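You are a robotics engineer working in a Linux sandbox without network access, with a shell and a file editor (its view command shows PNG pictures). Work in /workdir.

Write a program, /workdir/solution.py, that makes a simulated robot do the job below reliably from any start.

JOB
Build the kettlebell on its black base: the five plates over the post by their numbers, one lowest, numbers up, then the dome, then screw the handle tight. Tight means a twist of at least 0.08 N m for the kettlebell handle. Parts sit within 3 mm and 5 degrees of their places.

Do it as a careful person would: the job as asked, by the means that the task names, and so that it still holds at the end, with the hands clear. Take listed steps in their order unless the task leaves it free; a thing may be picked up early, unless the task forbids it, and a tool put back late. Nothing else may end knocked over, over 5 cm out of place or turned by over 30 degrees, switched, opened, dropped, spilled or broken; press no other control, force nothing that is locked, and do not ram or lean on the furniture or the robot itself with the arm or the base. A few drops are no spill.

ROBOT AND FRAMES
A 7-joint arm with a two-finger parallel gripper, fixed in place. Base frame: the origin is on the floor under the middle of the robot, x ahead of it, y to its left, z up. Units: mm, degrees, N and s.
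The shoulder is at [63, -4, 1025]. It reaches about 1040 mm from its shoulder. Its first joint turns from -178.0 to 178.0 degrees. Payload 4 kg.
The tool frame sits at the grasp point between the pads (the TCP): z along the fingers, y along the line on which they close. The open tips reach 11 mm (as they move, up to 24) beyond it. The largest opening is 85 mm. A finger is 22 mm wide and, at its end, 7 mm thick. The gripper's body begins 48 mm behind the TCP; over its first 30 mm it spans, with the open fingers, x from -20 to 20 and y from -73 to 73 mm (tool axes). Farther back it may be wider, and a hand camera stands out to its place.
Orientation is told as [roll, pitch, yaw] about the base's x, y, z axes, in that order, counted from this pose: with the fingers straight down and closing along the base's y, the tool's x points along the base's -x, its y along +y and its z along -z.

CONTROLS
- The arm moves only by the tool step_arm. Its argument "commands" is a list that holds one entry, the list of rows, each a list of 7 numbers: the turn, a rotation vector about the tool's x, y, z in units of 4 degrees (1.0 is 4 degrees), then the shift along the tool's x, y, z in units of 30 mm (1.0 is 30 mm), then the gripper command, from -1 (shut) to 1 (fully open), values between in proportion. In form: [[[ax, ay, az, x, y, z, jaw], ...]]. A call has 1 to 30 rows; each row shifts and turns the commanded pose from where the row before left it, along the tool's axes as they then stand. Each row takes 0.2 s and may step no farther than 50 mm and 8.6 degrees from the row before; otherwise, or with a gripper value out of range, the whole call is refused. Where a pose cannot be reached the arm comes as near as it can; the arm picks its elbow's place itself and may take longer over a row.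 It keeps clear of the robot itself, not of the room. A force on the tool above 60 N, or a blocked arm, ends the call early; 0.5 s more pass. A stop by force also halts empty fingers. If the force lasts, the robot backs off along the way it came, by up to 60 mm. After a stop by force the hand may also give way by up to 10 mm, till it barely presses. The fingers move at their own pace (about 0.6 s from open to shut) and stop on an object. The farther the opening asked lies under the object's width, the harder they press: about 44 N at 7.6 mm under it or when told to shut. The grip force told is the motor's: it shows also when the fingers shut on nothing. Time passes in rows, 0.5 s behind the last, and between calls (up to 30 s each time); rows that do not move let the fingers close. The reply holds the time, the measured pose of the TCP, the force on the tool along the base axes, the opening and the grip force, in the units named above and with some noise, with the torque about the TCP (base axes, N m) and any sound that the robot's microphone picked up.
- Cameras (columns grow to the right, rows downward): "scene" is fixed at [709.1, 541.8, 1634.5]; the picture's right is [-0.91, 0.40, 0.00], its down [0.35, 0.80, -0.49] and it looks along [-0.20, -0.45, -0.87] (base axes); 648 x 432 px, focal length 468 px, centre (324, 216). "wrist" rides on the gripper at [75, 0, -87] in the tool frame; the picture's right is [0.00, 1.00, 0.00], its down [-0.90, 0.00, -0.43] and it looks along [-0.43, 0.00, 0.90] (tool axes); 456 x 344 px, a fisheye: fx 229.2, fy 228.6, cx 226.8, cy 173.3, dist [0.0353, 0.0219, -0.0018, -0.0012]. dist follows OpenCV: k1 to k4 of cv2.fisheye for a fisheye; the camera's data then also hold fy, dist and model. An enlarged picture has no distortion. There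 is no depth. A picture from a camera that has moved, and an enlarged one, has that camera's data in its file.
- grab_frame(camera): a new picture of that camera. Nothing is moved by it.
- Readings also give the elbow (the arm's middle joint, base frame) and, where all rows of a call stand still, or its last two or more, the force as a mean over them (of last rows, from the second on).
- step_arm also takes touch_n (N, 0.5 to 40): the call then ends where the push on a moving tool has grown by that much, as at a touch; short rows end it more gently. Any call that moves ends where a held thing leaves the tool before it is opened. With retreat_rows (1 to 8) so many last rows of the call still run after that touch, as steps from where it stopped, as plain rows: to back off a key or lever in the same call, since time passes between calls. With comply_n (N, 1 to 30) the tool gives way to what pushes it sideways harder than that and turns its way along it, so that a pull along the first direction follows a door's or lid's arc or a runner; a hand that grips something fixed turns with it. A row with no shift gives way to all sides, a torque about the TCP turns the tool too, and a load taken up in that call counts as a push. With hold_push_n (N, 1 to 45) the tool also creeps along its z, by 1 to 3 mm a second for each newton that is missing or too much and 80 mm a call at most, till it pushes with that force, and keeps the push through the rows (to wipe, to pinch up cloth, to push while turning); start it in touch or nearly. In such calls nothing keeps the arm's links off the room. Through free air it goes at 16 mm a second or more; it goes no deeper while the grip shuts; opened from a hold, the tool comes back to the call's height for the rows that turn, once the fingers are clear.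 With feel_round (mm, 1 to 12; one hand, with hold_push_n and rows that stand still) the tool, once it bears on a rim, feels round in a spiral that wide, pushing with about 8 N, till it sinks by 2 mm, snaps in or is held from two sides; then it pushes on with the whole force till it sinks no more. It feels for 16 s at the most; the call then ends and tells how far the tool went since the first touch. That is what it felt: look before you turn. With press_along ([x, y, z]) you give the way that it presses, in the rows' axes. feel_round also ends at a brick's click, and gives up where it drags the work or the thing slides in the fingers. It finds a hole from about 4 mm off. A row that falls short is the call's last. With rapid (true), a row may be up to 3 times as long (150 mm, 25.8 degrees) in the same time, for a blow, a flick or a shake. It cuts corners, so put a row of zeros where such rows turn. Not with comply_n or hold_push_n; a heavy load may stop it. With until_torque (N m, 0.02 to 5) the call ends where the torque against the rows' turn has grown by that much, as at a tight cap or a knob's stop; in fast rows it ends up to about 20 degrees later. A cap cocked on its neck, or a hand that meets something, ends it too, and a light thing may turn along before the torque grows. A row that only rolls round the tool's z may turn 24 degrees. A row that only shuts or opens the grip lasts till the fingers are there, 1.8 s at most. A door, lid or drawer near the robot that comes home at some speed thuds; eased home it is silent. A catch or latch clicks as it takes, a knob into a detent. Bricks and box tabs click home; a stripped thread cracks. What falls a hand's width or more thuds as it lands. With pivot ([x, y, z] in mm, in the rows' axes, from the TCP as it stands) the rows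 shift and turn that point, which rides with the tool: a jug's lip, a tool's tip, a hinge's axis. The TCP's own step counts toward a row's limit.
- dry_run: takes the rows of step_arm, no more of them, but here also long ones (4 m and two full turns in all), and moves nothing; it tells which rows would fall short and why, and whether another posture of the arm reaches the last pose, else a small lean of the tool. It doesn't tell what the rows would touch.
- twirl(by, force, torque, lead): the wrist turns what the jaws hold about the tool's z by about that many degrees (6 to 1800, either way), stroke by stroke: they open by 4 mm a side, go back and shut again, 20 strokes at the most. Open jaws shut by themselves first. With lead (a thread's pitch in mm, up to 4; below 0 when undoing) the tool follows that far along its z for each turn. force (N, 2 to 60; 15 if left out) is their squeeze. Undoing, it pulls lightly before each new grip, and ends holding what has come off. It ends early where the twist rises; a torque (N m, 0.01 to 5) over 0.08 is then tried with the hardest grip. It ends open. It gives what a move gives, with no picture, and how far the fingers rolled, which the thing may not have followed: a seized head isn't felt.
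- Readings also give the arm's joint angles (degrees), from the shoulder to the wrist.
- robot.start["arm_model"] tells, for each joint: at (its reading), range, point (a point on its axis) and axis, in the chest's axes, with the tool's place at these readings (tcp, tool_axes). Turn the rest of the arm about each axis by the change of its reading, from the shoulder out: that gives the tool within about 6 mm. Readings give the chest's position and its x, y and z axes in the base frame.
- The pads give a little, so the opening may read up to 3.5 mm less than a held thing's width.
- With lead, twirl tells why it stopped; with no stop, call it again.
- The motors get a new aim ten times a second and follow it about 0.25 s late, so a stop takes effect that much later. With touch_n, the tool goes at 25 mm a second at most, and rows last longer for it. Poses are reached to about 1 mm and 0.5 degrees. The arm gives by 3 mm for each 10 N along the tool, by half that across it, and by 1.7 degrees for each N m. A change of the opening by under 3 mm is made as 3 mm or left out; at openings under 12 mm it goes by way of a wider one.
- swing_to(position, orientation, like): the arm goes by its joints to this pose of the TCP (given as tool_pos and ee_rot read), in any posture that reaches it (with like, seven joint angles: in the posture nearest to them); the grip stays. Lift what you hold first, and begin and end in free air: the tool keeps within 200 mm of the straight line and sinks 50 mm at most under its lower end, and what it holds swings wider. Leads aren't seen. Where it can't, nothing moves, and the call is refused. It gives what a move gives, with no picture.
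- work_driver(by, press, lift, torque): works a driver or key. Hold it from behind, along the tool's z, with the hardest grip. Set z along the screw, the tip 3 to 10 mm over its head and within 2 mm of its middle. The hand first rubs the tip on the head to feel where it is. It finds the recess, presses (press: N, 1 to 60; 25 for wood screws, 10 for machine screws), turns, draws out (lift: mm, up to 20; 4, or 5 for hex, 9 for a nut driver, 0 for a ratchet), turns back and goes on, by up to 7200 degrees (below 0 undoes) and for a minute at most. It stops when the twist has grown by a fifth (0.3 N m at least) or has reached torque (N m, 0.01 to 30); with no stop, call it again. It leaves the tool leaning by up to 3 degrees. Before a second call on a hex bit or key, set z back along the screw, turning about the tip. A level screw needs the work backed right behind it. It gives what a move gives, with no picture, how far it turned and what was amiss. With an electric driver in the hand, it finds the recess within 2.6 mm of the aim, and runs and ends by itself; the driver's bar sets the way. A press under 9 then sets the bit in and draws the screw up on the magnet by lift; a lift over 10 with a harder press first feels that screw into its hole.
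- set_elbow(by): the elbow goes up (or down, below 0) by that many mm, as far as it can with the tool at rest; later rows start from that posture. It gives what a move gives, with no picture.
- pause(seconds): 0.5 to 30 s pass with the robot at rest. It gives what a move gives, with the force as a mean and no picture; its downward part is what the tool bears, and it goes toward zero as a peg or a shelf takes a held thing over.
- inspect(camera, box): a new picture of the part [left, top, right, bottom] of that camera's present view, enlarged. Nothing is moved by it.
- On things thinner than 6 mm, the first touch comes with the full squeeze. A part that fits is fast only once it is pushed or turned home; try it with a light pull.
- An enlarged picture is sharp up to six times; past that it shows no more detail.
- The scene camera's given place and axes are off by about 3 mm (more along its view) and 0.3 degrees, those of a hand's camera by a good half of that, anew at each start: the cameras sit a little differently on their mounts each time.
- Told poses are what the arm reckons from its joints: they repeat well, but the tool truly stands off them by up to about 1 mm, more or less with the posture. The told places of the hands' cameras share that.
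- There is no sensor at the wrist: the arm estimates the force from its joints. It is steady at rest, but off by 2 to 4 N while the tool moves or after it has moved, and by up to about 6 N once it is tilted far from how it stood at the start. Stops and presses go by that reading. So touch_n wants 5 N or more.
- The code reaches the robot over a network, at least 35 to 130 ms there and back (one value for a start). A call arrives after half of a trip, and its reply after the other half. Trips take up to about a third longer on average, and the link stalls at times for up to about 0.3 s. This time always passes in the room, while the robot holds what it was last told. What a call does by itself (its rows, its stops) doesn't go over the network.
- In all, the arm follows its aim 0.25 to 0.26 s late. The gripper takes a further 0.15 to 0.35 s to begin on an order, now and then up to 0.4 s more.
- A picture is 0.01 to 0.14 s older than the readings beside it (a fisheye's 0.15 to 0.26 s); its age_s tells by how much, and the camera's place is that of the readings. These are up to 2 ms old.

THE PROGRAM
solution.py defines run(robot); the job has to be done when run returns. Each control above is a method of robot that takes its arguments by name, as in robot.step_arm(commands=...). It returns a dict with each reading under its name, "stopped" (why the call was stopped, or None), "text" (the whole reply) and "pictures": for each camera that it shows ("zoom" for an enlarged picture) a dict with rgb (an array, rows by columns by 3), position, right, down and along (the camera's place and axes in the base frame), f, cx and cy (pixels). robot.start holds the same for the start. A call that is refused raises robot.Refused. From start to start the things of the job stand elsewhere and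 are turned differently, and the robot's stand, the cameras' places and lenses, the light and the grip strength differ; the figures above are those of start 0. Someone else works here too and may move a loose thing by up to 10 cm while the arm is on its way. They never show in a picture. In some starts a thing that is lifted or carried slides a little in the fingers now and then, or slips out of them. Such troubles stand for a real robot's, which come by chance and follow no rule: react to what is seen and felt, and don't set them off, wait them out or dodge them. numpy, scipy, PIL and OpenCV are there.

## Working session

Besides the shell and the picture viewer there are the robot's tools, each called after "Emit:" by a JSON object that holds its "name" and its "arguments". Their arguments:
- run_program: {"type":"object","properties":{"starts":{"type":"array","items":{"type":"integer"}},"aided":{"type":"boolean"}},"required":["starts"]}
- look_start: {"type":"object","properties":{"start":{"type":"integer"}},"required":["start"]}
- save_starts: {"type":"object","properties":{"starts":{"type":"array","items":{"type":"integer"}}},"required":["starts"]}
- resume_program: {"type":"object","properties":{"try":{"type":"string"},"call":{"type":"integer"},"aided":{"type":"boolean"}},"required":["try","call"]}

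Start 0 reads:
clock: 0.0
tool_pos: [377.4, 262.7, 1113.9]
ee_rot: [0.1, 0.0, 0.0]
force: [0.0, 0.0, 0.0]
torque: [0.0, 0.0, 0.0]
width: 85.1
finger_force: 0.1
joint angles: [40.4, 13.4, 1.4, 78.6, -0.4, 88.0, 140.9]
elbow: [137.8, 59.0, 1434.0]
chest position: [0.0, 0.0, 1024.8]
chest axes: [[1.0, 0.0, 0.0], [0.0, 1.0, 0.0], [0.0, 0.0, 1.0]]
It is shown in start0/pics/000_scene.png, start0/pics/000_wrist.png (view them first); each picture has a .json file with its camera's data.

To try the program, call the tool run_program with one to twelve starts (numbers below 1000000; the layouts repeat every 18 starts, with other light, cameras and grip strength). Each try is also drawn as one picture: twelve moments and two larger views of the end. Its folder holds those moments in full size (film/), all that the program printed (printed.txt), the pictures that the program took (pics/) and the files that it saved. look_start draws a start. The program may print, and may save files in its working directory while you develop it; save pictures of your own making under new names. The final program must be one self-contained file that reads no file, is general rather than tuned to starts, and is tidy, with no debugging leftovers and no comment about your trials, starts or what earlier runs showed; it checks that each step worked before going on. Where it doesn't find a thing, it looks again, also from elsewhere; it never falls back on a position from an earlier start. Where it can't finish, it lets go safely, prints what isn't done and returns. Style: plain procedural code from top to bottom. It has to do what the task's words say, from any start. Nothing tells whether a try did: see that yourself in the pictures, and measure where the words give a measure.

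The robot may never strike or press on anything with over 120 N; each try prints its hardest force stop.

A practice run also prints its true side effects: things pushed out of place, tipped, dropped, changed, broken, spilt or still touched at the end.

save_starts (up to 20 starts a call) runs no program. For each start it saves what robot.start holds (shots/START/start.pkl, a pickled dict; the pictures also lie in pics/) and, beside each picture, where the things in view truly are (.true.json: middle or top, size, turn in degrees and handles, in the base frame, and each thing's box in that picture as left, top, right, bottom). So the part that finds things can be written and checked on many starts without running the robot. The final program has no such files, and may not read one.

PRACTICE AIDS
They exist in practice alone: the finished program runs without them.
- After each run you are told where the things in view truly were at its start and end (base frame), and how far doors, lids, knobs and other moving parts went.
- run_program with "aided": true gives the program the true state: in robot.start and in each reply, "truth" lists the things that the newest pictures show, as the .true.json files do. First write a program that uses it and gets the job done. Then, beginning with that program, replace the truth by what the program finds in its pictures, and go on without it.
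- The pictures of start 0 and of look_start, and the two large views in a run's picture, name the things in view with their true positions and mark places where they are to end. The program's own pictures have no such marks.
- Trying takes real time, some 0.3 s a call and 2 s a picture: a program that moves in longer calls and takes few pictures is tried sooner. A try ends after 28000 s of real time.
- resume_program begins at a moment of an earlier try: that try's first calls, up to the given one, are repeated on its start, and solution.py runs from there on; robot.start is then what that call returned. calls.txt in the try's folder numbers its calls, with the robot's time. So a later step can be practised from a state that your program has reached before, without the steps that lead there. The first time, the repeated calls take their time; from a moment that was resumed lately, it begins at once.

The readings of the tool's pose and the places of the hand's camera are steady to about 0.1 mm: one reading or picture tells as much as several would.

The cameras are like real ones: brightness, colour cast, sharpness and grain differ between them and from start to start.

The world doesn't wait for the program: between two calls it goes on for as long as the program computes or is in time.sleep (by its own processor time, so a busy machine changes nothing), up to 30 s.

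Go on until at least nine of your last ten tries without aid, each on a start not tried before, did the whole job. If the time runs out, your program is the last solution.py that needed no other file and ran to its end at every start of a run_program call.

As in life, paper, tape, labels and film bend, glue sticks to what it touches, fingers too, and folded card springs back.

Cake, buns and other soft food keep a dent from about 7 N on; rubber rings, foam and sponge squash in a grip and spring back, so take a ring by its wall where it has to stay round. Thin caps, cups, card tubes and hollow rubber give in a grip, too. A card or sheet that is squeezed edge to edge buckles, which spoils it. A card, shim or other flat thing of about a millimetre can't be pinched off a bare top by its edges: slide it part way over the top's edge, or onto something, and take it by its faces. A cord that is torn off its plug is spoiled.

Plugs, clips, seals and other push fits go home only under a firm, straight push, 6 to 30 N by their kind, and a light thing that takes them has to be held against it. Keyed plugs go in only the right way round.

```bash
cd /workdir; ls -laR . | head -50; cat start0/pics/*.json; nproc; python3 -V
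```

```text
.:
total 16
drwxr-xr-x  4 agent agent 4096 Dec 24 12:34 .
drwxr-xr-x 22 root  root  4096 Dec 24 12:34 ..
drwxr-xr-x  2 agent agent 4096 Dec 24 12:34 pics
drwxr-xr-x  3 agent agent 4096 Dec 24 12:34 start0

./pics:
total 8
drwxr-xr-x 2 agent agent 4096 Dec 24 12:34 .
drwxr-xr-x 4 agent agent 4096 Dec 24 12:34 ..

./start0:
total 12
drwxr-xr-x 3 agent agent 4096 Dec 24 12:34 .
drwxr-xr-x 4 agent agent 4096 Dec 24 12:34 ..
drwxr-xr-x 2 agent agent 4096 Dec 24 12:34 pics

./start0/pics:
total 664
drwxr-xr-x 2 agent agent   4096 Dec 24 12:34 .
drwxr-xr-x 3 agent agent   4096 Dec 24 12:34 ..
-rw-r--r-- 1 agent agent    196 Jan  1  1970 000_scene.json
-rw-r--r-- 1 agent agent 445485 Jan  1  1970 000_scene.png
-rw-r--r-- 1 agent agent    270 Jan  1  1970 000_wrist.json
-rw-r--r-- 1 agent agent 216296 Jan  1  1970 000_wrist.png
{"position": [709.1, 541.8, 1634.5], "right": [-0.9144, 0.4048, 0.0], "down": [0.3523, 0.7958, -0.4926], "along": [-0.1994, -0.4504, -0.8703], "f": 467.7, "cx": 324.0, "cy": 216.0, "age_s": 0.113}{"position": [302.5, 263.5, 1201.0], "right": [0.0009, 1.0, 0.0015], "down": [0.9027, -0.0014, 0.4302], "along": [0.4302, 0.0009, -0.9027], "f": 229.2, "cx": 226.8, "cy": 173.3, "fy": 228.6, "dist": [0.0353, 0.0219, -0.0018, -0.0012], "model": "fisheye", "age_s": 0.186}2
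Python 3.13.15
```

View /workdir/start0/pics/000_scene.png

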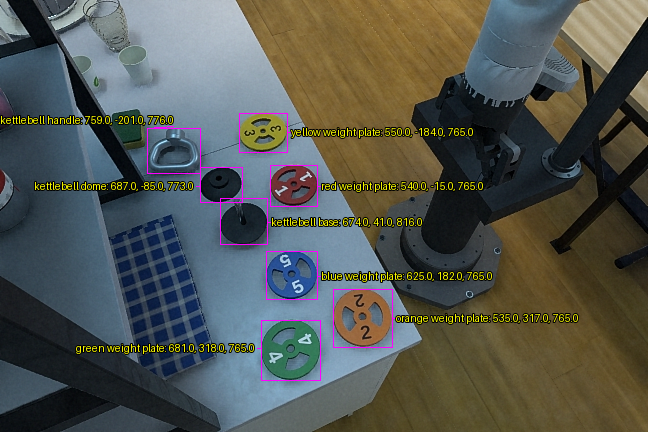

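View /workdir/start0/pics/000_wrist.png

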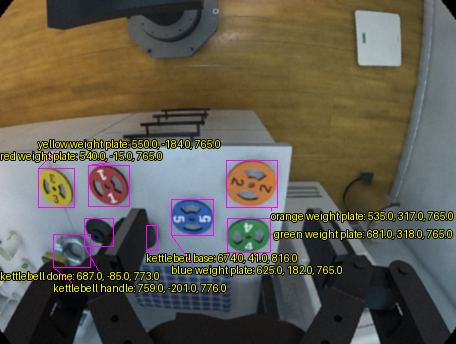

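Emit:
{"name": "save_starts", "arguments": {"starts": [0,1,2,3,4,5,6,7,8,9,10,11,12,13,14,15,16,17]}}

```text
shots/0: start.pkl, pics/000_scene.true.json, pics/000_wrist.true.json
shots/1: start.pkl, pics/000_scene.true.json, pics/000_wrist.true.json
shots/2: start.pkl, pics/000_scene.true.json, pics/000_wrist.true.json
shots/3: start.pkl, pics/000_scene.true.json, pics/000_wrist.true.json
shots/4: start.pkl, pics/000_scene.true.json, pics/000_wrist.true.json
shots/5: start.pkl, pics/000_scene.true.json, pics/000_wrist.true.json
shots/6: start.pkl, pics/000_scene.true.json, pics/000_wrist.true.json
shots/7: start.pkl, pics/000_scene.true.json, pics/000_wrist.true.json
shots/8: start.pkl, pics/000_scene.true.json, pics/000_wrist.true.json
shots/9: start.pkl, pics/000_scene.true.json, pics/000_wrist.true.json
shots/10: start.pkl, pics/000_scene.true.json, pics/000_wrist.true.json
shots/11: start.pkl, pics/000_scene.true.json, pics/000_wrist.true.json
shots/12: start.pkl, pics/000_scene.true.json, pics/000_wrist.true.json
shots/13: start.pkl, pics/000_scene.true.json, pics/000_wrist.true.json
shots/14: start.pkl, pics/000_scene.true.json, pics/000_wrist.true.json
shots/15: start.pkl, pics/000_scene.true.json, pics/000_wrist.true.json
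shots/16: start.pkl, pics/000_scene.true.json, pics/000_wrist.true.json
shots/17: start.pkl, pics/000_scene.true.json, pics/000_wrist.true.json
```

```bash
cd /workdir; ls -R shots/0; cat shots/0/pics/000_scene.true.json; echo; python3 -c "
import pickle
s=pickle.load(open('shots/0/start.pkl','rb'))
for k,v in s.items():
    if k=='pictures':
        for c,p in v.items(): print(c,{a:(b.shape if hasattr(b,'shape') else b) for a,b in p.items()})
    else: print(k,v)
"
```

```text
shots/0:
pics
start.pkl

shots/0/pics:
000_scene.json
000_scene.png
000_scene.true.json
000_wrist.json
000_wrist.png
000_wrist.true.json
{"time_s": 0.0, "things": [{"name": "kettlebell base", "centre": [674.0, 41.0, 816.0], "size": [97.0, 97.0, 113.0], "yaw": 17.0, "tilt": 0, "foot_top_z": [760.0, 873.0], "box": [220, 198, 267, 244]}, {"name": "red weight plate", "centre": [540.0, -15.0, 765.0], "size": [104.0, 101.0, 10.0], "yaw": -79.0, "tilt": 0, "foot_top_z": [760.0, 770.0], "box": [270, 165, 317, 206]}, {"name": "orange weight plate", "centre": [535.0, 317.0, 765.0], "size": [110.0, 107.0, 10.0], "yaw": -15.0, "tilt": 0, "foot_top_z": [760.0, 770.0], "box": [333, 289, 392, 347]}, {"name": "yellow weight plate", "centre": [550.0, -184.0, 765.0], "size": [112.0, 109.0, 10.0], "yaw": -102.0, "tilt": 0, "foot_top_z": [760.0, 770.0], "box": [239, 113, 287, 152]}, {"name": "green weight plate", "centre": [681.0, 318.0, 765.0], "size": [108.0, 105.0, 10.0], "yaw": 94.0, "tilt": 0, "foot_top_z": [760.0, 770.0], "box": [261, 320, 320, 380]}, {"name": "blue weight plate", "centre": [625.0, 182.0, 765.0], "size": [100.0, 98.0, 10.0], "yaw": 1.0, "tilt": 0, "foot_top_z": [760.0, 770.0], "box": [266, 251, 317, 299]}, {"name": "kettlebell dome", "centre": [687.0, -85.0, 773.0], "size": [92.0, 92.0, 26.0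], "yaw": -179.0, "tilt": 0, "foot_top_z": [760.0, 786.0], "box": [200, 167, 242, 202]}, {"name": "kettlebell handle", "centre": [759.0, -201.0, 776.0], "size": [125.0, 42.0, 106.0], "yaw": 159.0, "tilt": 98, "foot_top_z": [748.0, 804.0], "box": [147, 128, 200, 173]}]}
stopped None
text clock: 0.0
tool_pos: [377.4, 262.7, 1113.9]
ee_rot: [0.1, 0.0, 0.0]
force: [0.0, 0.0, 0.0]
torque: [0.0, 0.0, 0.0]
width: 85.1
finger_force: 0.1
joint angles: [40.4, 13.4, 1.4, 78.6, -0.4, 88.0, 140.9]
elbow: [137.8, 59.0, 1434.0]
chest position: [0.0, 0.0, 1024.8]
chest axes: [[1.0, 0.0, 0.0], [0.0, 1.0, 0.0], [0.0, 0.0, 1.0]]
clock 0.0
tool_pos [377.4, 262.7, 1113.9]
ee_rot [0.1, 0.0, 0.0]
force [0.0, 0.0, 0.0]
torque [0.0, 0.0, 0.0]
width 85.1
finger_force 0.1
joint angles [40.4, 13.4, 1.4, 78.6, -0.4, 88.0, 140.9]
elbow [137.8, 59.0, 1434.0]
chest position [0.0, 0.0, 1024.8]
chest axes [[1.0, 0.0, 0.0], [0.0, 1.0, 0.0], [0.0, 0.0, 1.0]]
scene {'position': (3,), 'right': (3,), 'down': (3,), 'along': (3,), 'f': 467.7, 'cx': 324.0, 'cy': 216.0, 'age_s': 0.113, 'rgb': (432, 648, 3)}
wrist {'position': (3,), 'right': (3,), 'down': (3,), 'along': (3,), 'f': 229.2, 'cx': 226.8, 'cy': 173.3, 'fy': 228.6, 'dist': (4,), 'model': 'fisheye', 'age_s': 0.186, 'rgb': (344, 456, 3)}
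arm_model {'at': [40.43, 13.37, 1.4, 78.6, -0.36, 87.99, 140.94], 'range': [[-175.0, 175.0], [-126.0, 126.0], [-175.0, 175.0], [2.0, 145.0], [-175.0, 175.0], [-117.0, 117.0], [-175.0, 175.0]], 'point': [[60.0, 0.0, -128.4], [63.5, -4.1, 0.0], [104.6, 22.6, 204.7], [137.7, 59.1, 409.3], [295.4, 195.3, 402.1], [377.5, 262.1, 398.5], [377.4, 262.4, 231.1]], 'axis': [[0.0, 0.0, 1.0], [-0.6485, 0.7612, 0.0], [-0.176, -0.1499, -0.9729], [-0.6302, 0.7764, -0.0057], [-0.7761, -0.6297, 0.0343], [-0.63, 0.7766, 0.0007], [-0.0001, -0.001, 1.0]], 'slides': [False, False, False, False, False, False, False], 'tcp': [377.4, 262.6, 89.0], 'tool_axes': [[-1.0, 0.0002, -0.0001], [0.0002, 1.0, 0.001], [0.0001, 0.001, -1.0]]}
```

```bash
cd /workdir; python3 -c "
import pickle,json
for i in range(18):
    s=pickle.load(open(f'shots/{i}/start.pkl','rb'))
    print('==',i,s['tool_pos'],s['ee_rot'],s['joint angles'],s['chest position'],'cam',s['pictures']['scene']['position'],s['pictures']['scene']['f'],s['pictures']['wrist']['f'], s['arm_model']['point'][1])
    for t in json.load(open(f'shots/{i}/pics/000_scene.true.json'))['things']:
        print('   ',t['name'],t['centre'],t['size'],t['yaw'],t['tilt'],t['foot_top_z'], {k:v for k,v in t.items() if k not in ('name','centre','size','yaw','tilt','foot_top_z','box')})
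"
python3 -c "
from PIL import Image
for k in range(3):
    W=Image.new('RGB',(648*3,432*2))
    for j in range(6):
        W.paste(Image.open(f'/workdir/shots/{k*6+j}/pics/000_scene.png'),((j%3)*648,(j//3)*432))
    W.save(f'/tmp/sc{k}.png')
"
```

```text
== 0 [377.4, 262.7, 1113.9] [0.1, 0.0, 0.0] [40.4, 13.4, 1.4, 78.6, -0.4, 88.0, 140.9] [0.0, 0.0, 1024.8] cam [ 709.1  541.8 1634.5] 467.7 229.2 [63.5, -4.1, 0.0]
    kettlebell base [674.0, 41.0, 816.0] [97.0, 97.0, 113.0] 17.0 0 [760.0, 873.0] {}
    red weight plate [540.0, -15.0, 765.0] [104.0, 101.0, 10.0] -79.0 0 [760.0, 770.0] {}
    orange weight plate [535.0, 317.0, 765.0] [110.0, 107.0, 10.0] -15.0 0 [760.0, 770.0] {}
    yellow weight plate [550.0, -184.0, 765.0] [112.0, 109.0, 10.0] -102.0 0 [760.0, 770.0] {}
    green weight plate [681.0, 318.0, 765.0] [108.0, 105.0, 10.0] 94.0 0 [760.0, 770.0] {}
    blue weight plate [625.0, 182.0, 765.0] [100.0, 98.0, 10.0] 1.0 0 [760.0, 770.0] {}
    kettlebell dome [687.0, -85.0, 773.0] [92.0, 92.0, 26.0] -179.0 0 [760.0, 786.0] {}
    kettlebell handle [759.0, -201.0, 776.0] [125.0, 42.0, 106.0] 159.0 98 [748.0, 804.0] {}
== 1 [488.1, 238.1, 1062.4] [0.0, 0.1, 0.0] [12.7, 27.6, -27.8, 70.6, 12.4, 84.8, 141.1] [-0.0, 0.2, 1025.0] cam [ 662.3 -605.1 1560.1] 492.9 229.2 [61.2, -5.2, 0.0]
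    kettlebell base [638.0, 78.0, 816.0] [97.0, 97.0, 113.0] 77.0 0 [760.0, 873.0] {}
    red weight plate [452.0, -105.0, 765.0] [104.0, 101.0, 10.0] -121.0 0 [760.0, 770.0] {}
    orange weight plate [396.0, 262.0, 765.0] [110.0, 107.0, 10.0] -102.0 0 [760.0, 770.0] {}
    yellow weight plate [458.0, -270.0, 765.0] [112.0, 109.0, 10.0] -104.0 0 [760.0, 770.0] {}
    green weight plate [602.0, 242.0, 765.0] [108.0, 105.0, 10.0] 66.0 0 [760.0, 770.0] {}
    blue weight plate [439.0, 91.0, 765.0] [100.0, 98.0, 10.0] -59.0 0 [760.0, 770.0] {}
    kettlebell dome [605.0, -140.0, 773.0] [92.0, 92.0, 26.0] -73.0 0 [760.0, 786.0] {}
    kettlebell handle [615.0, -227.0, 776.0] [125.0, 42.0, 106.0] -170.0 97 [747.0, 806.0] {}Traceback (most recent call last):
  File "<string>", line 7, in <module>
    print('   ',t['name'],t['centre'],t['size'],t['yaw'],t['tilt'],t['foot_top_z'], {k:v for k,v in t.items() if k not in ('name','centre','size','yaw','tilt','foot_top_z','box')})
                                      ~^^^^^^^^
KeyError: 'size'
```

View /tmp/sc0.png

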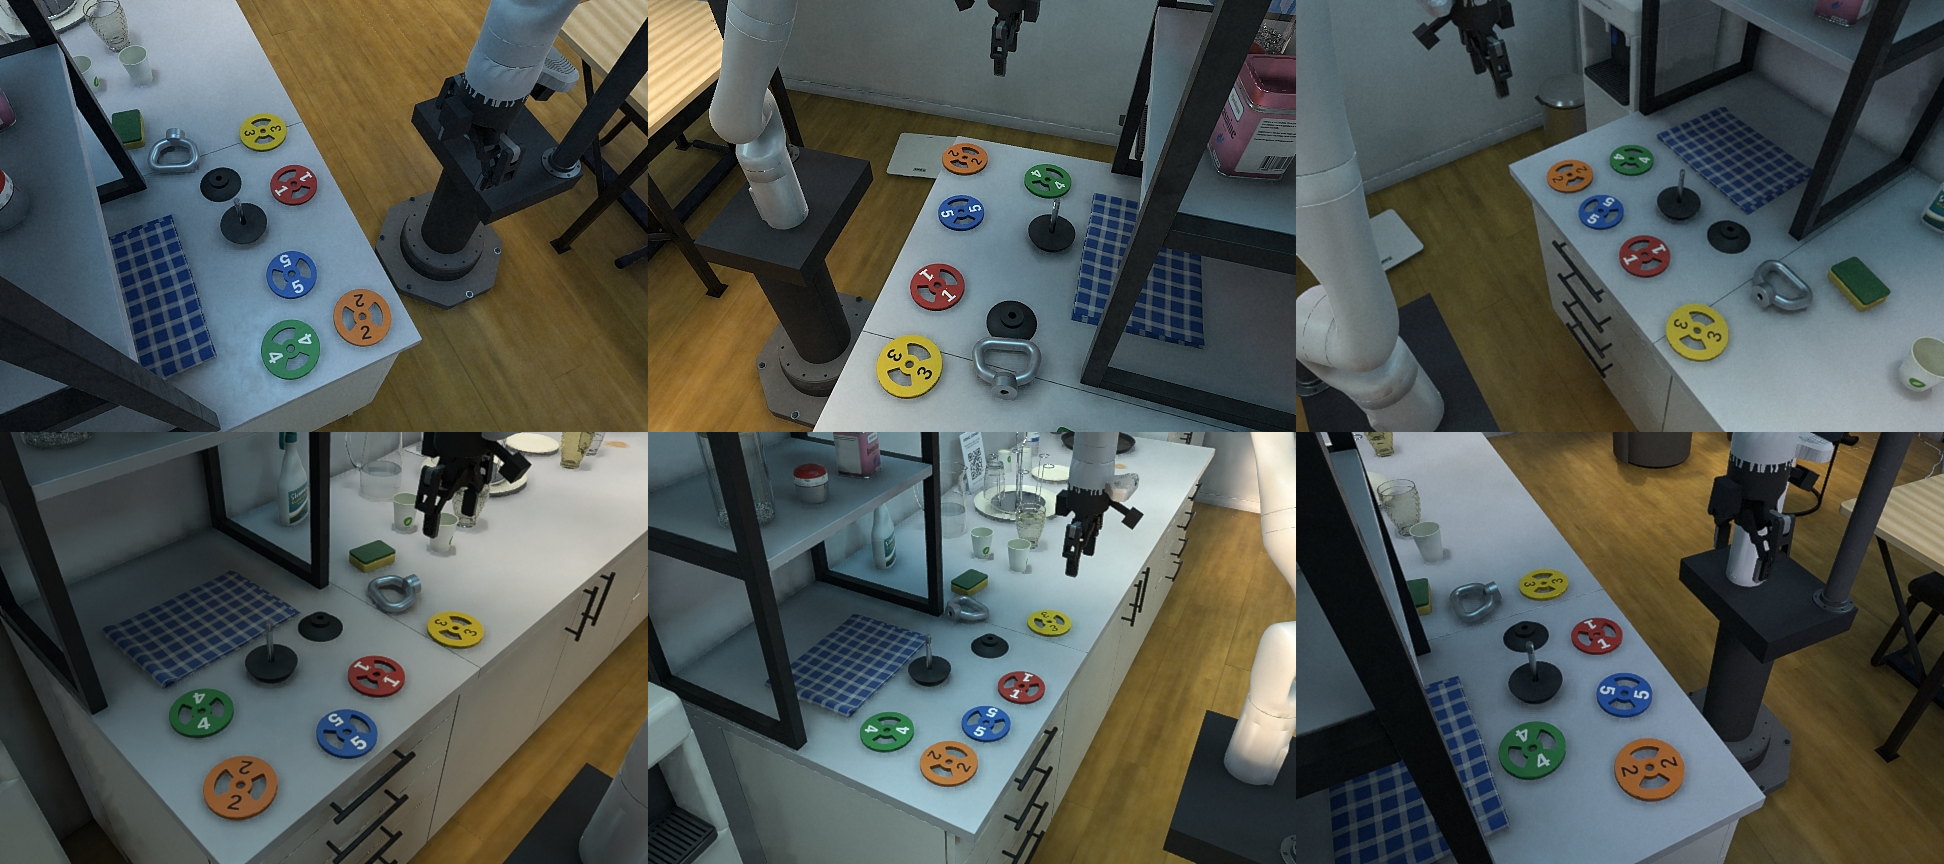

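View /tmp/sc1.png

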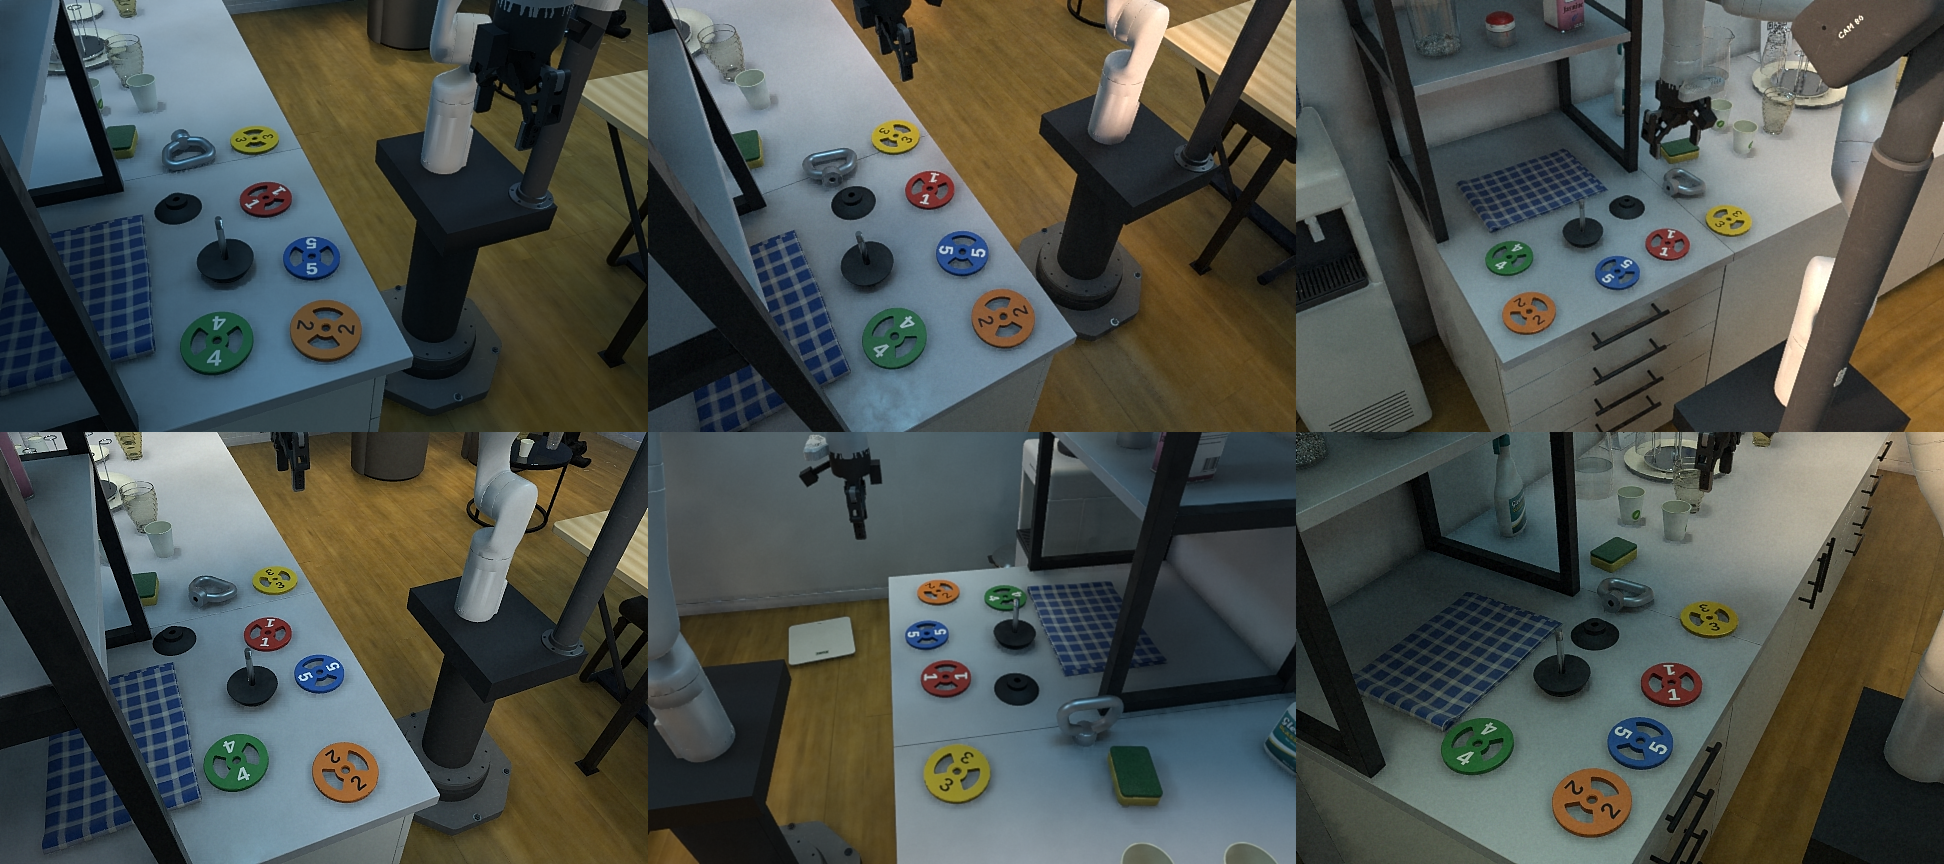

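View /tmp/sc2.png

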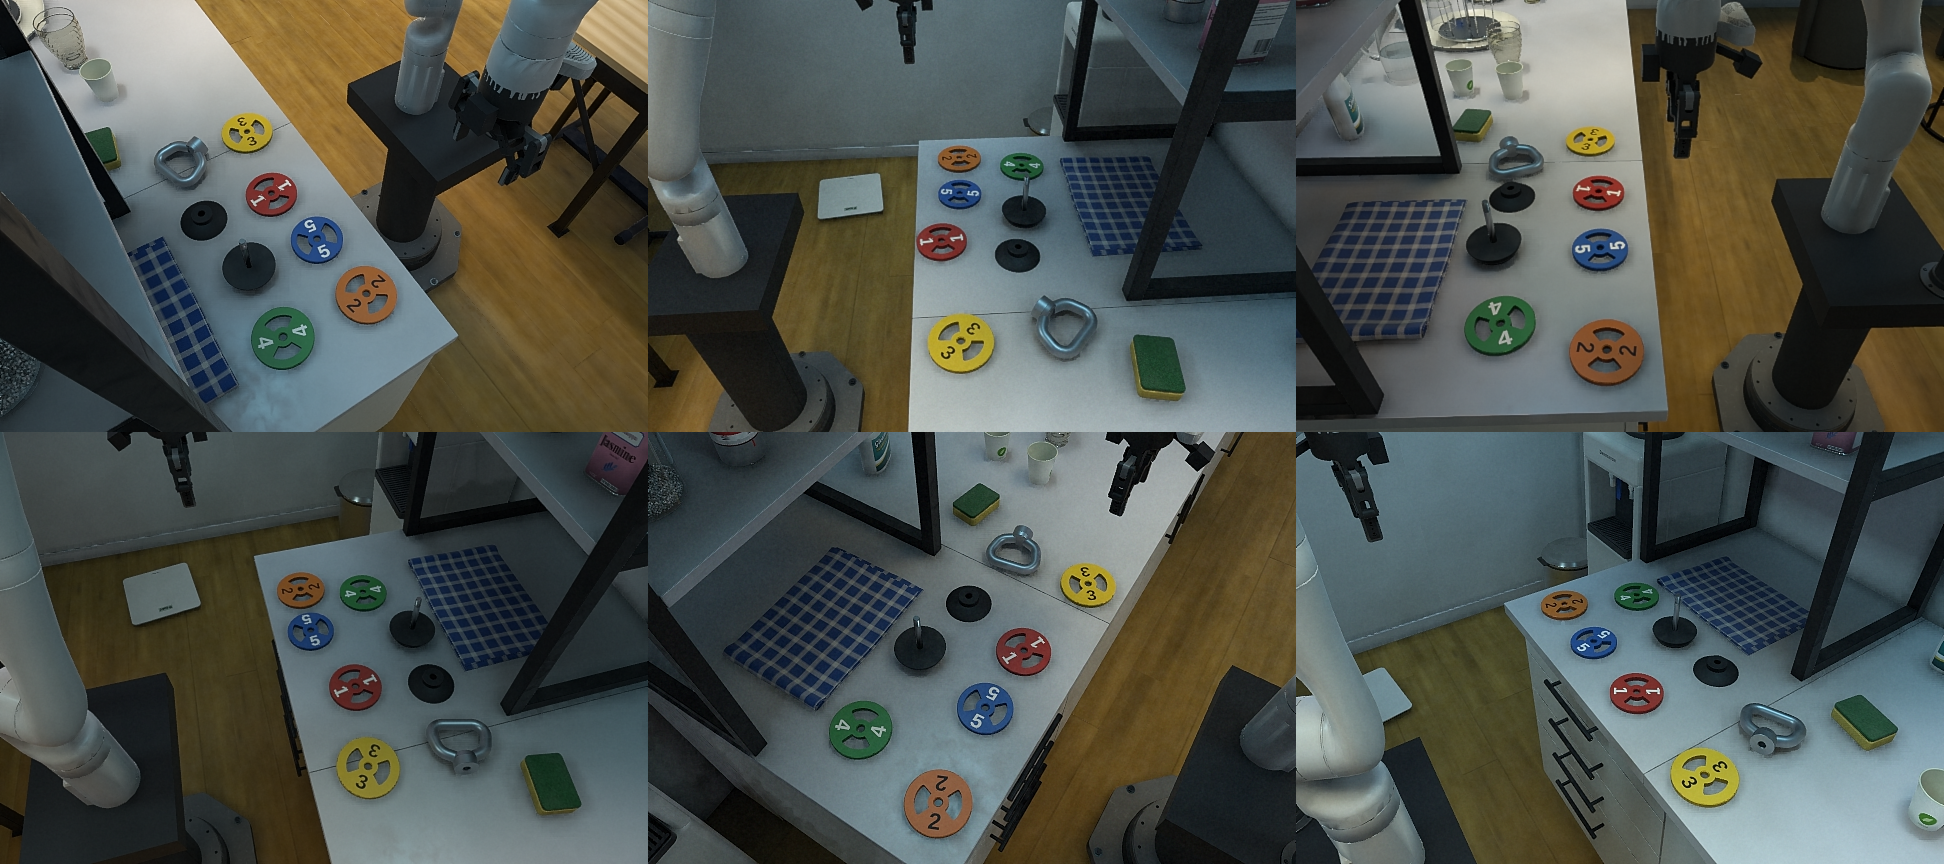

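```bash
cd /workdir; python3 -c "
import pickle,json
for i in range(18):
    s=pickle.load(open(f'shots/{i}/start.pkl','rb'))
    print('==',i,s['tool_pos'],s['ee_rot'],s['joint angles'],s['chest position'],'cam',s['pictures']['scene']['position'],s['pictures']['scene']['f'], s['arm_model']['point'][1])
    for t in json.load(open(f'shots/{i}/pics/000_scene.true.json'))['things']:
        if 'plate' in t['name']: print('  ',t['name'][:3],t['centre'],t['yaw'],end='')
        elif 'size' in t: print('\n   ',t['name'][11:],t['centre'],t['yaw'],t['tilt'],t['foot_top_z'], end='')
        else: print('\n   ',t,end='')
    print()
" | sed 's/\.0//g'
```

```text
== 0 [377.4, 262.7, 1113.9] [0.1, 0, 0] [40.4, 13.4, 1.4, 78.6, -0.4, 88, 140.9] [0, 0, 1024.8] cam [ 709.1  541.8 1634.5] 467.7 [63.5, -4.1, 0]

    base [674, 41, 816] 17 0 [760, 873]   red [540, -15, 765] -79   ora [535, 317, 765] -15   yel [550, -184, 765] -102   gre [681, 318, 765] 94   blu [625, 182, 765] 1
    dome [687, -85, 773] -179 0 [760, 786]
    handle [759, -201, 776] 159 98 [748, 804]
== 1 [488.1, 238.1, 1062.4] [0, 0.1, 0] [12.7, 27.6, -27.8, 70.6, 12.4, 84.8, 141.1] [-0, 0.2, 1025] cam [ 662.3 -605.1 1560.1] 492.9 [61.2, -5.2, 0]

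    base [638, 78, 816] 77 0 [760, 873]   red [452, -105, 765] -121   ora [396, 262, 765] -102   yel [458, -270, 765] -104   gre [602, 242, 765] 66   blu [439, 91, 765] -59
    dome [605, -140, 773] -73 0 [760, 786]
    handle [615, -227, 776] -170 97 [747, 806]
    {'name': 'dial', 'centre': [842, 82, 1208], 'moves': 'turns', 'axis': [0, 0, -1], 'pivot': [842, 82, 1199], 'now': 0, 'shut_open': [0, 355], 'box': [600, 42, 618, 54]}
    ge jar [883, 212, 1242] 3 0 [1160, 1324]
== 2 [399.2, 280.6, 1100.8] [0, 0, 0] [39.9, 17.5, 0.7, 75.4, -0.2, 87.2, 140.8] [0, -0.1, 1024.8] cam [ 165.5 -435.  1539.6] 484.4 [63.4, -4.1, 0]

    base [697, 101, 816] 12 0 [760, 873]   red [553, 33, 765] -101   ora [551, 325, 765] 87   yel [527, -158, 765] 33   gre [704, 288, 765] -136   blu [547, 186, 765] 112
    dome [731, -25, 773] -84 0 [760, 786]
    handle [713, -178, 776] 88 98 [748, 804]
== 3 [452.9, -78.6, 1082.9] [-0.1, -0.1, 0.1] [4.1, 12.2, 19.8, 86.4, -4.1, 82, -164] [0.1, -0, 1025] cam [  51.9  566.  1465.1] 560.7 [60.4, -5.4, 0]

    base [668, 101, 816] -64 0 [760, 873]   red [518, -20, 765] 98   ora [498, 305, 765] -142   yel [498, -235, 765] -75   gre [664, 260, 765] -118   blu [460, 117, 765] 81
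    dome [695, -50, 773] -74 0 [760, 786]
    handle [659, -238, 776] 160 98 [748, 804]
== 4 [445.9, -5.5, 1089.7] [0, 0, 0] [-52.1, 35.7, -91.7, 85.6, 35.8, 94.6, 143.3] [0, -0.1, 1024.8] cam [ 167.6  948.7 1607.2] 593.5 [55.8, -3.3, 0]

    base [736, 74, 816] 162 0 [760, 873]   red [535, 18, 765] 0   ora [565, 286, 765] -90   yel [577, -246, 765] -138   gre [716, 271, 765] 115   blu [552, 157, 765] -177
    dome [666, -89, 773] -86 0 [760, 786]
    handle [788, -190, 776] -19 98 [748, 804]
== 5 [355.2, 291.4, 1049.9] [-0.1, 0, 0] [41.9, 15.2, -3.4, 88.1, 0.9, 76.9, 134.6] [0.1, -0.1, 1024.6] cam [ 768.5  742.1 1436.5] 492.6 [63.6, -4, 0]

    base [637, 139, 816] -91 0 [760, 873]   red [481, 63, 765] 0   ora [536, 381, 765] -103   yel [518, -148, 765] -105   gre [688, 266, 765] 10   blu [502, 227, 765] 54
    dome [610, -2, 773] -90 0 [760, 786]
    handle [674, -146, 776] 93 98 [748, 804]
== 6 [229.1, 366.2, 1085.2] [0, 0, 0] [63.5, 12.6, -1.9, 84.8, 0.4, 82.5, 114.6] [0.1, -0.1, 1024.9] cam [ 611.9  814.2 1415.5] 508.8 [64.8, -2.4, 0]

    base [579, 184, 816] 77 0 [760, 873]   red [472, 31, 765] -68   ora [459, 367, 765] -115   yel [446, -188, 765] -97   gre [620, 337, 765] 165   blu [434, 215, 765] 163
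    dome [641, 0, 773] -95 0 [760, 786]
    handle [600, -177, 776] -171 98 [748, 804]
== 7 [533.3, -103.5, 1028.8] [0, 0, 0] [11.7, 27.7, 39.5, 78.5, -17.4, 79.9, -152.5] [0, 0.1, 1024.6] cam [ 782.2  627.  1536.4] 485.5 [61.1, -5.3, 0]

    base [712, 103, 816] 96 0 [760, 873]   red [527, -17, 765] 138   ora [545, 311, 765] -101   yel [525, -203, 765] -147   gre [725, 255, 765] 110   blu [543, 158, 765] 55
    dome [680, -64, 773] -97 0 [760, 786]
    handle [689, -176, 776] -12 98 [748, 804]
    {'name': 'sponge', 'centre': [840, -310, 776], 'corners': [[818, -261, 763], [803, -349, 763], [862, -359, 777], [877, -271, 789]], 'top_z': 792, 'box': [84, 130, 116, 169]}
== 8 [459.5, 22.7, 1074.9] [0.1, -0.1, 0] [-45.5, 40, -93, 85.6, 40.1, 95.2, 136.1] [0, 0.2, 1024.8] cam [-302.9  630.8 1712.4] 593.5 [56.2, -3.8, 0]

    base [632, 142, 816] -88 0 [760, 873]   red [502, -11, 765] -139   ora [484, 354, 765] -79   yel [493, -189, 765] -173   gre [655, 322, 765] 30   blu [485, 138, 765] -165
    dome [670, -6, 773] 28 0 [760, 786]
    handle [667, -176, 776] 9 98 [748, 804]
== 9 [472, -111.4, 1090.4] [0, 0, 0] [7.3, 16.6, 31.5, 80.6, -8.6, 85.2, -156.1] [-0, -0.2, 1024.7] cam [ 717.1  683.4 1448.5] 466 [60.7, -5.3, 0]

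    base [624, 80, 816] -79 0 [760, 873]   red [553, -65, 765] -26   ora [528, 308, 765] 18   yel [481, -251, 765] -173   gre [692, 226, 765] -174   blu [490, 85, 765] -84
    dome [746, -119, 773] -4 0 [760, 786]
    handle [641, -252, 776] -49 98 [748, 804]
== 10 [372.1, 293, 1013.5] [0, 0, 0] [37.1, 18.4, -8.1, 90.5, 2.7, 71.2, 134.3] [-0, -0, 1024.8] cam [ 462.  -594.7 1418.1] 452.2 [63.2, -4.3, 0]

    base [681, 183, 816] -153 0 [760, 873]   red [511, 75, 765] -96   ora [528, 395, 765] 36   yel [505, -154, 765] 139   gre [694, 343, 765] -83   blu [484, 224, 765] -91
    dome [650, 27, 773] 157 0 [760, 786]
    handle [742, -112, 813] 0 0 [760, 866]
== 11 [501.4, -201.8, 1029.6] [0, 0, 0.1] [0.4, 28.1, 41.2, 78.4, -18.3, 80.3, -139.4] [0.1, -0.1, 1024.7] cam [ 166.8  742.1 1443.6] 592.1 [60, -5.4, 0]

    base [616, 135, 816] -101 0 [760, 873]   red [449, 54, 765] 32   ora [441, 325, 765] -97   yel [465, -151, 765] -139   gre [645, 322, 765] 5   blu [434, 196, 765] -92
    dome [635, -4, 773] -88 0 [760, 786]
    handle [647, -133, 776] 2 98 [748, 804]
    {'name': 'sponge', 'centre': [740, -260, 776], 'corners': [[718, -211, 763], [703, -299, 763], [762, -309, 777], [777, -221, 789]], 'top_z': 792, 'box': [294, 105, 341, 141]}
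    cup [670, -430, 799] -70 0 [760, 838]
== 12 [283, 362.6, 1065] [0, 0, 0] [57, 16.1, -1.8, 84, 0.5, 80, 121.2] [-0.3, 0.1, 1024.8] cam [ 699.1  615.  1599.8] 495.6 [64.5, -2.9, 0]

    base [598, 200, 816] -88 0 [760, 873]   red [484, 73, 765] -86   ora [445, 354, 765] 103   yel [450, -100, 765] 173   gre [610, 344, 765] 76   blu [460, 211, 765] 173
    dome [625, 54, 773] 174 0 [760, 786]
    handle [601, -93, 776] 108 98 [748, 804]
== 13 [456.3, 295.6, 1052.1] [0, -0.2, 0] [31.2, 26.1, -9, 71.9, 4.1, 82.2, 140.1] [0.1, -0.1, 1024.9] cam [ 523.3 -676.9 1445.9] 463.1 [62.8, -4.6, 0]

    base [686, 75, 816] -96 0 [760, 873]   red [506, 3, 765] 95   ora [555, 299, 765] -85   yel [534, -238, 765] -46   gre [709, 256, 765] 80   blu [550, 156, 765] 81
    dome [657, -41, 773] 1 0 [760, 786]
    handle [710, -219, 776] 47 98 [748, 804]
== 14 [428.2, 132.9, 1031.8] [0.1, 0, -0.1] [-19.3, 19.8, -53, 93.7, 16.2, 74.6, 143.6] [-0.1, -0.2, 1024.9] cam [ 523.   744.1 1419.2] 514.9 [58.2, -5.1, 0]

    base [730, 87, 816] 121 0 [760, 873]   red [546, -64, 765] -104   ora [532, 307, 765] -97   yel [565, -252, 765] -17   gre [696, 255, 765] 21   blu [542, 96, 765] -84
    dome [719, -59, 773] -10 0 [760, 786]
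    handle [726, -170, 776] -160 98 [748, 804]
== 15 [297.2, 369.6, 1064] [0.1, 0.1, 0] [55.8, 17.9, -1.8, 81.6, 0.5, 80.4, 122.4] [0, -0, 1024.8] cam [ 349.2 -386.7 1553. ] 461.9 [64.4, -3, 0]

    base [687, 166, 816] 20 0 [760, 873]   red [530, 66, 765] 99   ora [485, 350, 765] -93   yel [503, -99, 765] -38   gre [622, 304, 765] -93   blu [479, 226, 765] 3
    dome [680, 37, 773] -92 0 [760, 786]
    handle [676, -101, 776] 165 98 [748, 804]
== 16 [446.3, -110.5, 1049.5] [0, 0.1, 0] [6.9, 13.9, 29.6, 91.4, -6.9, 76.7, -156.3] [-0.2, 0.2, 1025] cam [ 292.2  608.5 1654.5] 559.7 [60.6, -5.3, 0]

    base [675, 175, 816] -87 0 [760, 873]   red [510, 70, 765] -26   ora [485, 397, 765] -156   yel [478, -142, 765] -143   gre [670, 361, 765] -68   blu [509, 212, 765] 4
    dome [661, 26, 773] 120 0 [760, 786]
    handle [646, -136, 776] -170 98 [748, 804]
== 17 [202.3, 317.3, 1111.6] [0, 0, 0] [65.3, 4.7, -0.4, 89.6, 0, 85.8, 114.3] [0.1, 0, 1024.9] cam [ 132.5 -486.8 1468.7] 511.6 [64.9, -2.2, 0]

    base [714, 180, 816] -84 0 [760, 873]   red [544, 78, 765] -123   ora [565, 409, 765] 72   yel [529, -140, 765] -93   gre [729, 348, 765] -99   blu [552, 252, 765] -77
    dome [718, 46, 773] -113 0 [760, 786]
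    handle [689, -129, 776] 117 98 [748, 804]
```

Emit:
{"name": "look_start", "arguments": {"start": 10}}

```text
clock: 0.0
tool_pos: [372.1, 293.0, 1013.5]
ee_rot: [0.0, 0.0, 0.0]
force: [0.0, 0.0, 0.0]
torque: [0.0, 0.0, 0.0]
width: 85.2
finger_force: 0.1
joint angles: [37.1, 18.4, -8.1, 90.5, 2.7, 71.2, 134.3]
elbow: [169.1, 75.0, 1423.9]
chest position: [-0.0, -0.0, 1024.8]
chest axes: [[1.0, 0.0, 0.0], [0.0, 1.0, 0.0], [0.0, 0.0, 1.0]]
pictures: runs/002_start10/pics/000_scene.png, runs/002_start10/pics/000_wrist.png
```

```bash
cd /workdir; python3 -c "
from PIL import Image
Image.open('runs/002_start10/pics/000_scene.png').resize((1296,864),Image.LANCZOS).save('/tmp/a.png')"
```

```text
(no output)
```

View /tmp/a.png

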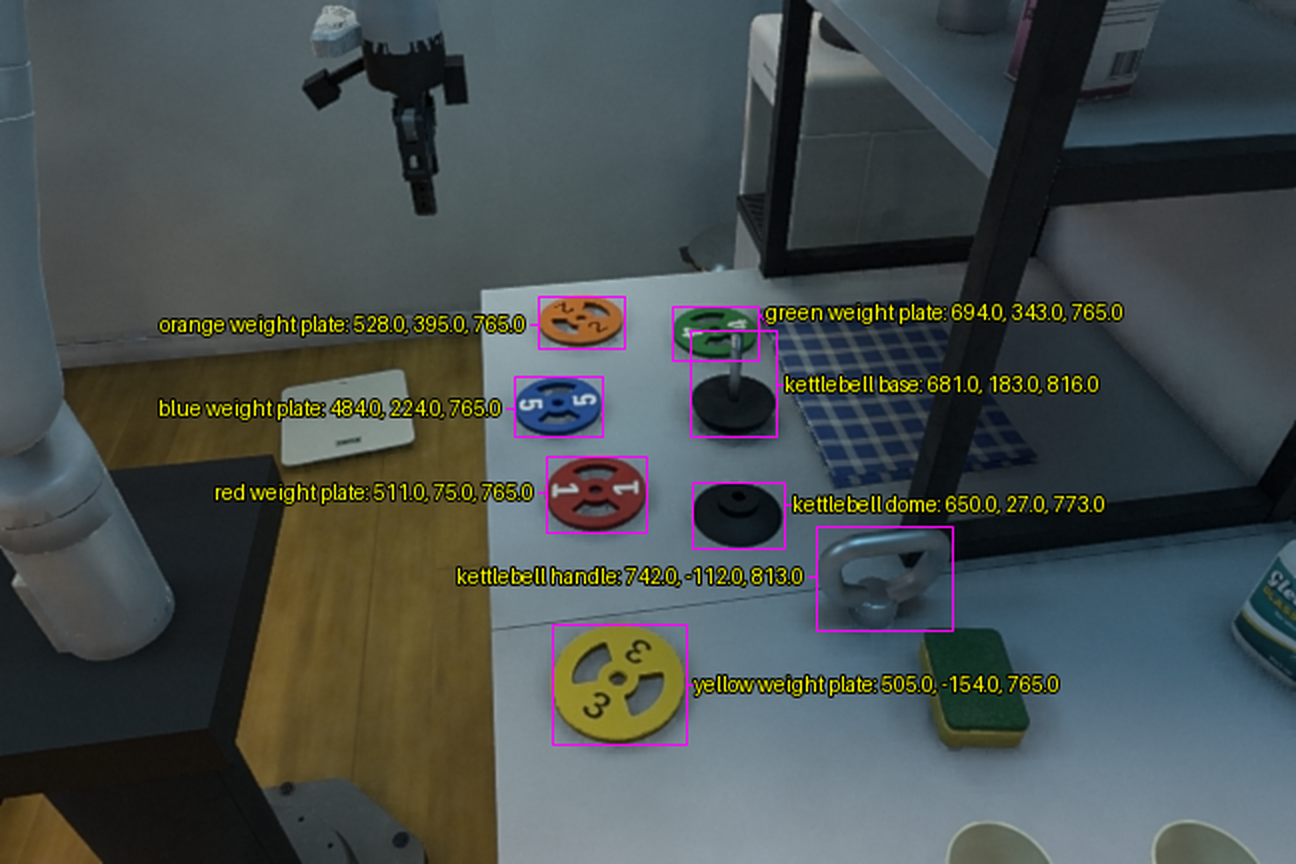

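```bash
mkdir -p /workdir/dev; cd /workdir; cat > dev/lib.py <<'EOF'
import numpy as np, cv2, pickle
from scipy.spatial.transform import Rotation as Rot
R0 = np.diag([-1., 1., -1.])
S = {}
def rot_of(r):
    return Rot.from_euler('xyz', r['ee_rot'], degrees=True).as_matrix() @ R0
def down(yaw, pitch=0, roll=0):
    return Rot.from_euler('xyz', [roll, pitch, yaw], degrees=True).as_matrix() @ R0
def note(r):
    S['r'] = r
    return r
def rows_to(p, R, p1, R1, jaw, step=40., turn=8.):
    rv = Rot.from_matrix(R.T @ R1).as_rotvec()
    n = int(max(1, np.ceil(np.linalg.norm(p1 - p) / step), np.ceil(np.degrees(np.linalg.norm(rv)) / turn)))
    rows = []
    for i in range(n):
        Ri = R @ Rot.from_rotvec(rv * i / n).as_matrix()
        rows.append([*(np.degrees(rv) / n / 4), *(Ri.T @ (p1 - p) / n / 30), jaw])
    return rows
def go(robot, p1, R1=None, jaw=None, step=40., turn=8., **kw):
    r = S['r']; p = np.array(r['tool_pos']); R = rot_of(r)
    if R1 is None: R1 = R
    if jaw is not None: S['jaw'] = jaw
    rows = rows_to(p, R, np.array(p1, float), R1, S['jaw'], step, turn)
    for i in range(0, len(rows), 30):
        r = note(robot.step_arm(commands=[[[float(v) for v in w] for w in rows[i:i + 30]]], **kw))
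        if r['stopped']: break
    print('go', np.round(p1, 1), '->', r['tool_pos'], r['ee_rot'], 'F', r['force'], 'T', r['torque'], 'w', r['width'], r['finger_force'], 't', r['clock'], r['stopped'], list(r['pictures']))
    return r
def jaw_of(w): return float(np.clip(w / 85 * 2 - 1, -1, 1))
def keep(name, r):
    pickle.dump({k: v for k, v in r.items()}, open(name + '.pkl', 'wb'))
def truth(r):
    return {t['name']: t for t in r['truth']} if isinstance(r['truth'], list) else r['truth']
def project(cam, P):
    d = np.atleast_2d(P) - cam['position']
    x, y, z = d @ cam['right'], d @ cam['down'], d @ cam['along']
    if cam.get('model') == 'fisheye':
        rr = np.hypot(x, y) + 1e-9; th = np.arctan2(rr, z); k = cam['dist']
        td = th * (1 + k[0] * th**2 + k[1] * th**4 + k[2] * th**6 + k[3] * th**8)
        return np.stack([cam['f'] * td * x / rr + cam['cx'], cam['fy'] * td * y / rr + cam['cy']], -1)
    return np.stack([cam['f'] * x / z + cam['cx'], cam.get('fy', cam['f']) * y / z + cam['cy']], -1)
def zoom_at(robot, camname, cam, P, rad):
    pts = np.array(P) + rad * np.array([cam['right'], -cam['right'], cam['down'], -cam['down']])
    uv = project(cam, pts)
    h, w = cam['rgb'].shape[:2]
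    box = [int(max(0, uv[:, 0].min())), int(max(0, uv[:, 1].min())), int(min(w, uv[:, 0].max())), int(min(h, uv[:, 1].max()))]
    return robot.inspect(camera=camname, box=box)
EOF
cat > dev/p1.py <<'EOF'
def run(robot):
    note(robot.start); S['jaw'] = 1
    T = truth(robot.start)
    print(robot.start['truth'])
    for nm, key in [('red', 'red weight plate'), ('yel', 'yellow weight plate'), ('blu', 'blue weight plate'), ('han', 'kettlebell handle'), ('dome', 'kettlebell dome'), ('base', 'kettlebell base')]:
        c = np.array(T[key]['centre'])
        z = zoom_at(robot, 'scene', robot.start['pictures']['scene'], c, 75); keep('s_' + nm, z)
        for j, (pitch, dist) in enumerate([(25.5, 260), (-30, 300)]):
            R = down(0, pitch)
            al = R @ np.array([-0.43, 0, 0.903])
            cam = c - al * dist
            p = cam - R @ np.array([75, 0, -87])
            if j == 1 and nm in ('red', 'yel', 'blu'): continue
            r = go(robot, p, R)
            g = robot.grab_frame(camera='wrist'); keep(f'w_{nm}{j}', g)
            z = zoom_at(robot, 'wrist', g['pictures']['wrist'], c, 70); keep(f'z_{nm}{j}', z)
            if nm == 'red': print(r['text']); print(g['text']); print(z['text']); print({k: v for k, v in z['pictures']['zoom'].items() if k != 'rgb'}, z['pictures']['zoom']['rgb'].shape)
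            if j == 1: go(robot, p + [0, 0, 60], R)
EOF
cat dev/lib.py dev/p1.py > solution.py
```

```text
(no output)
```

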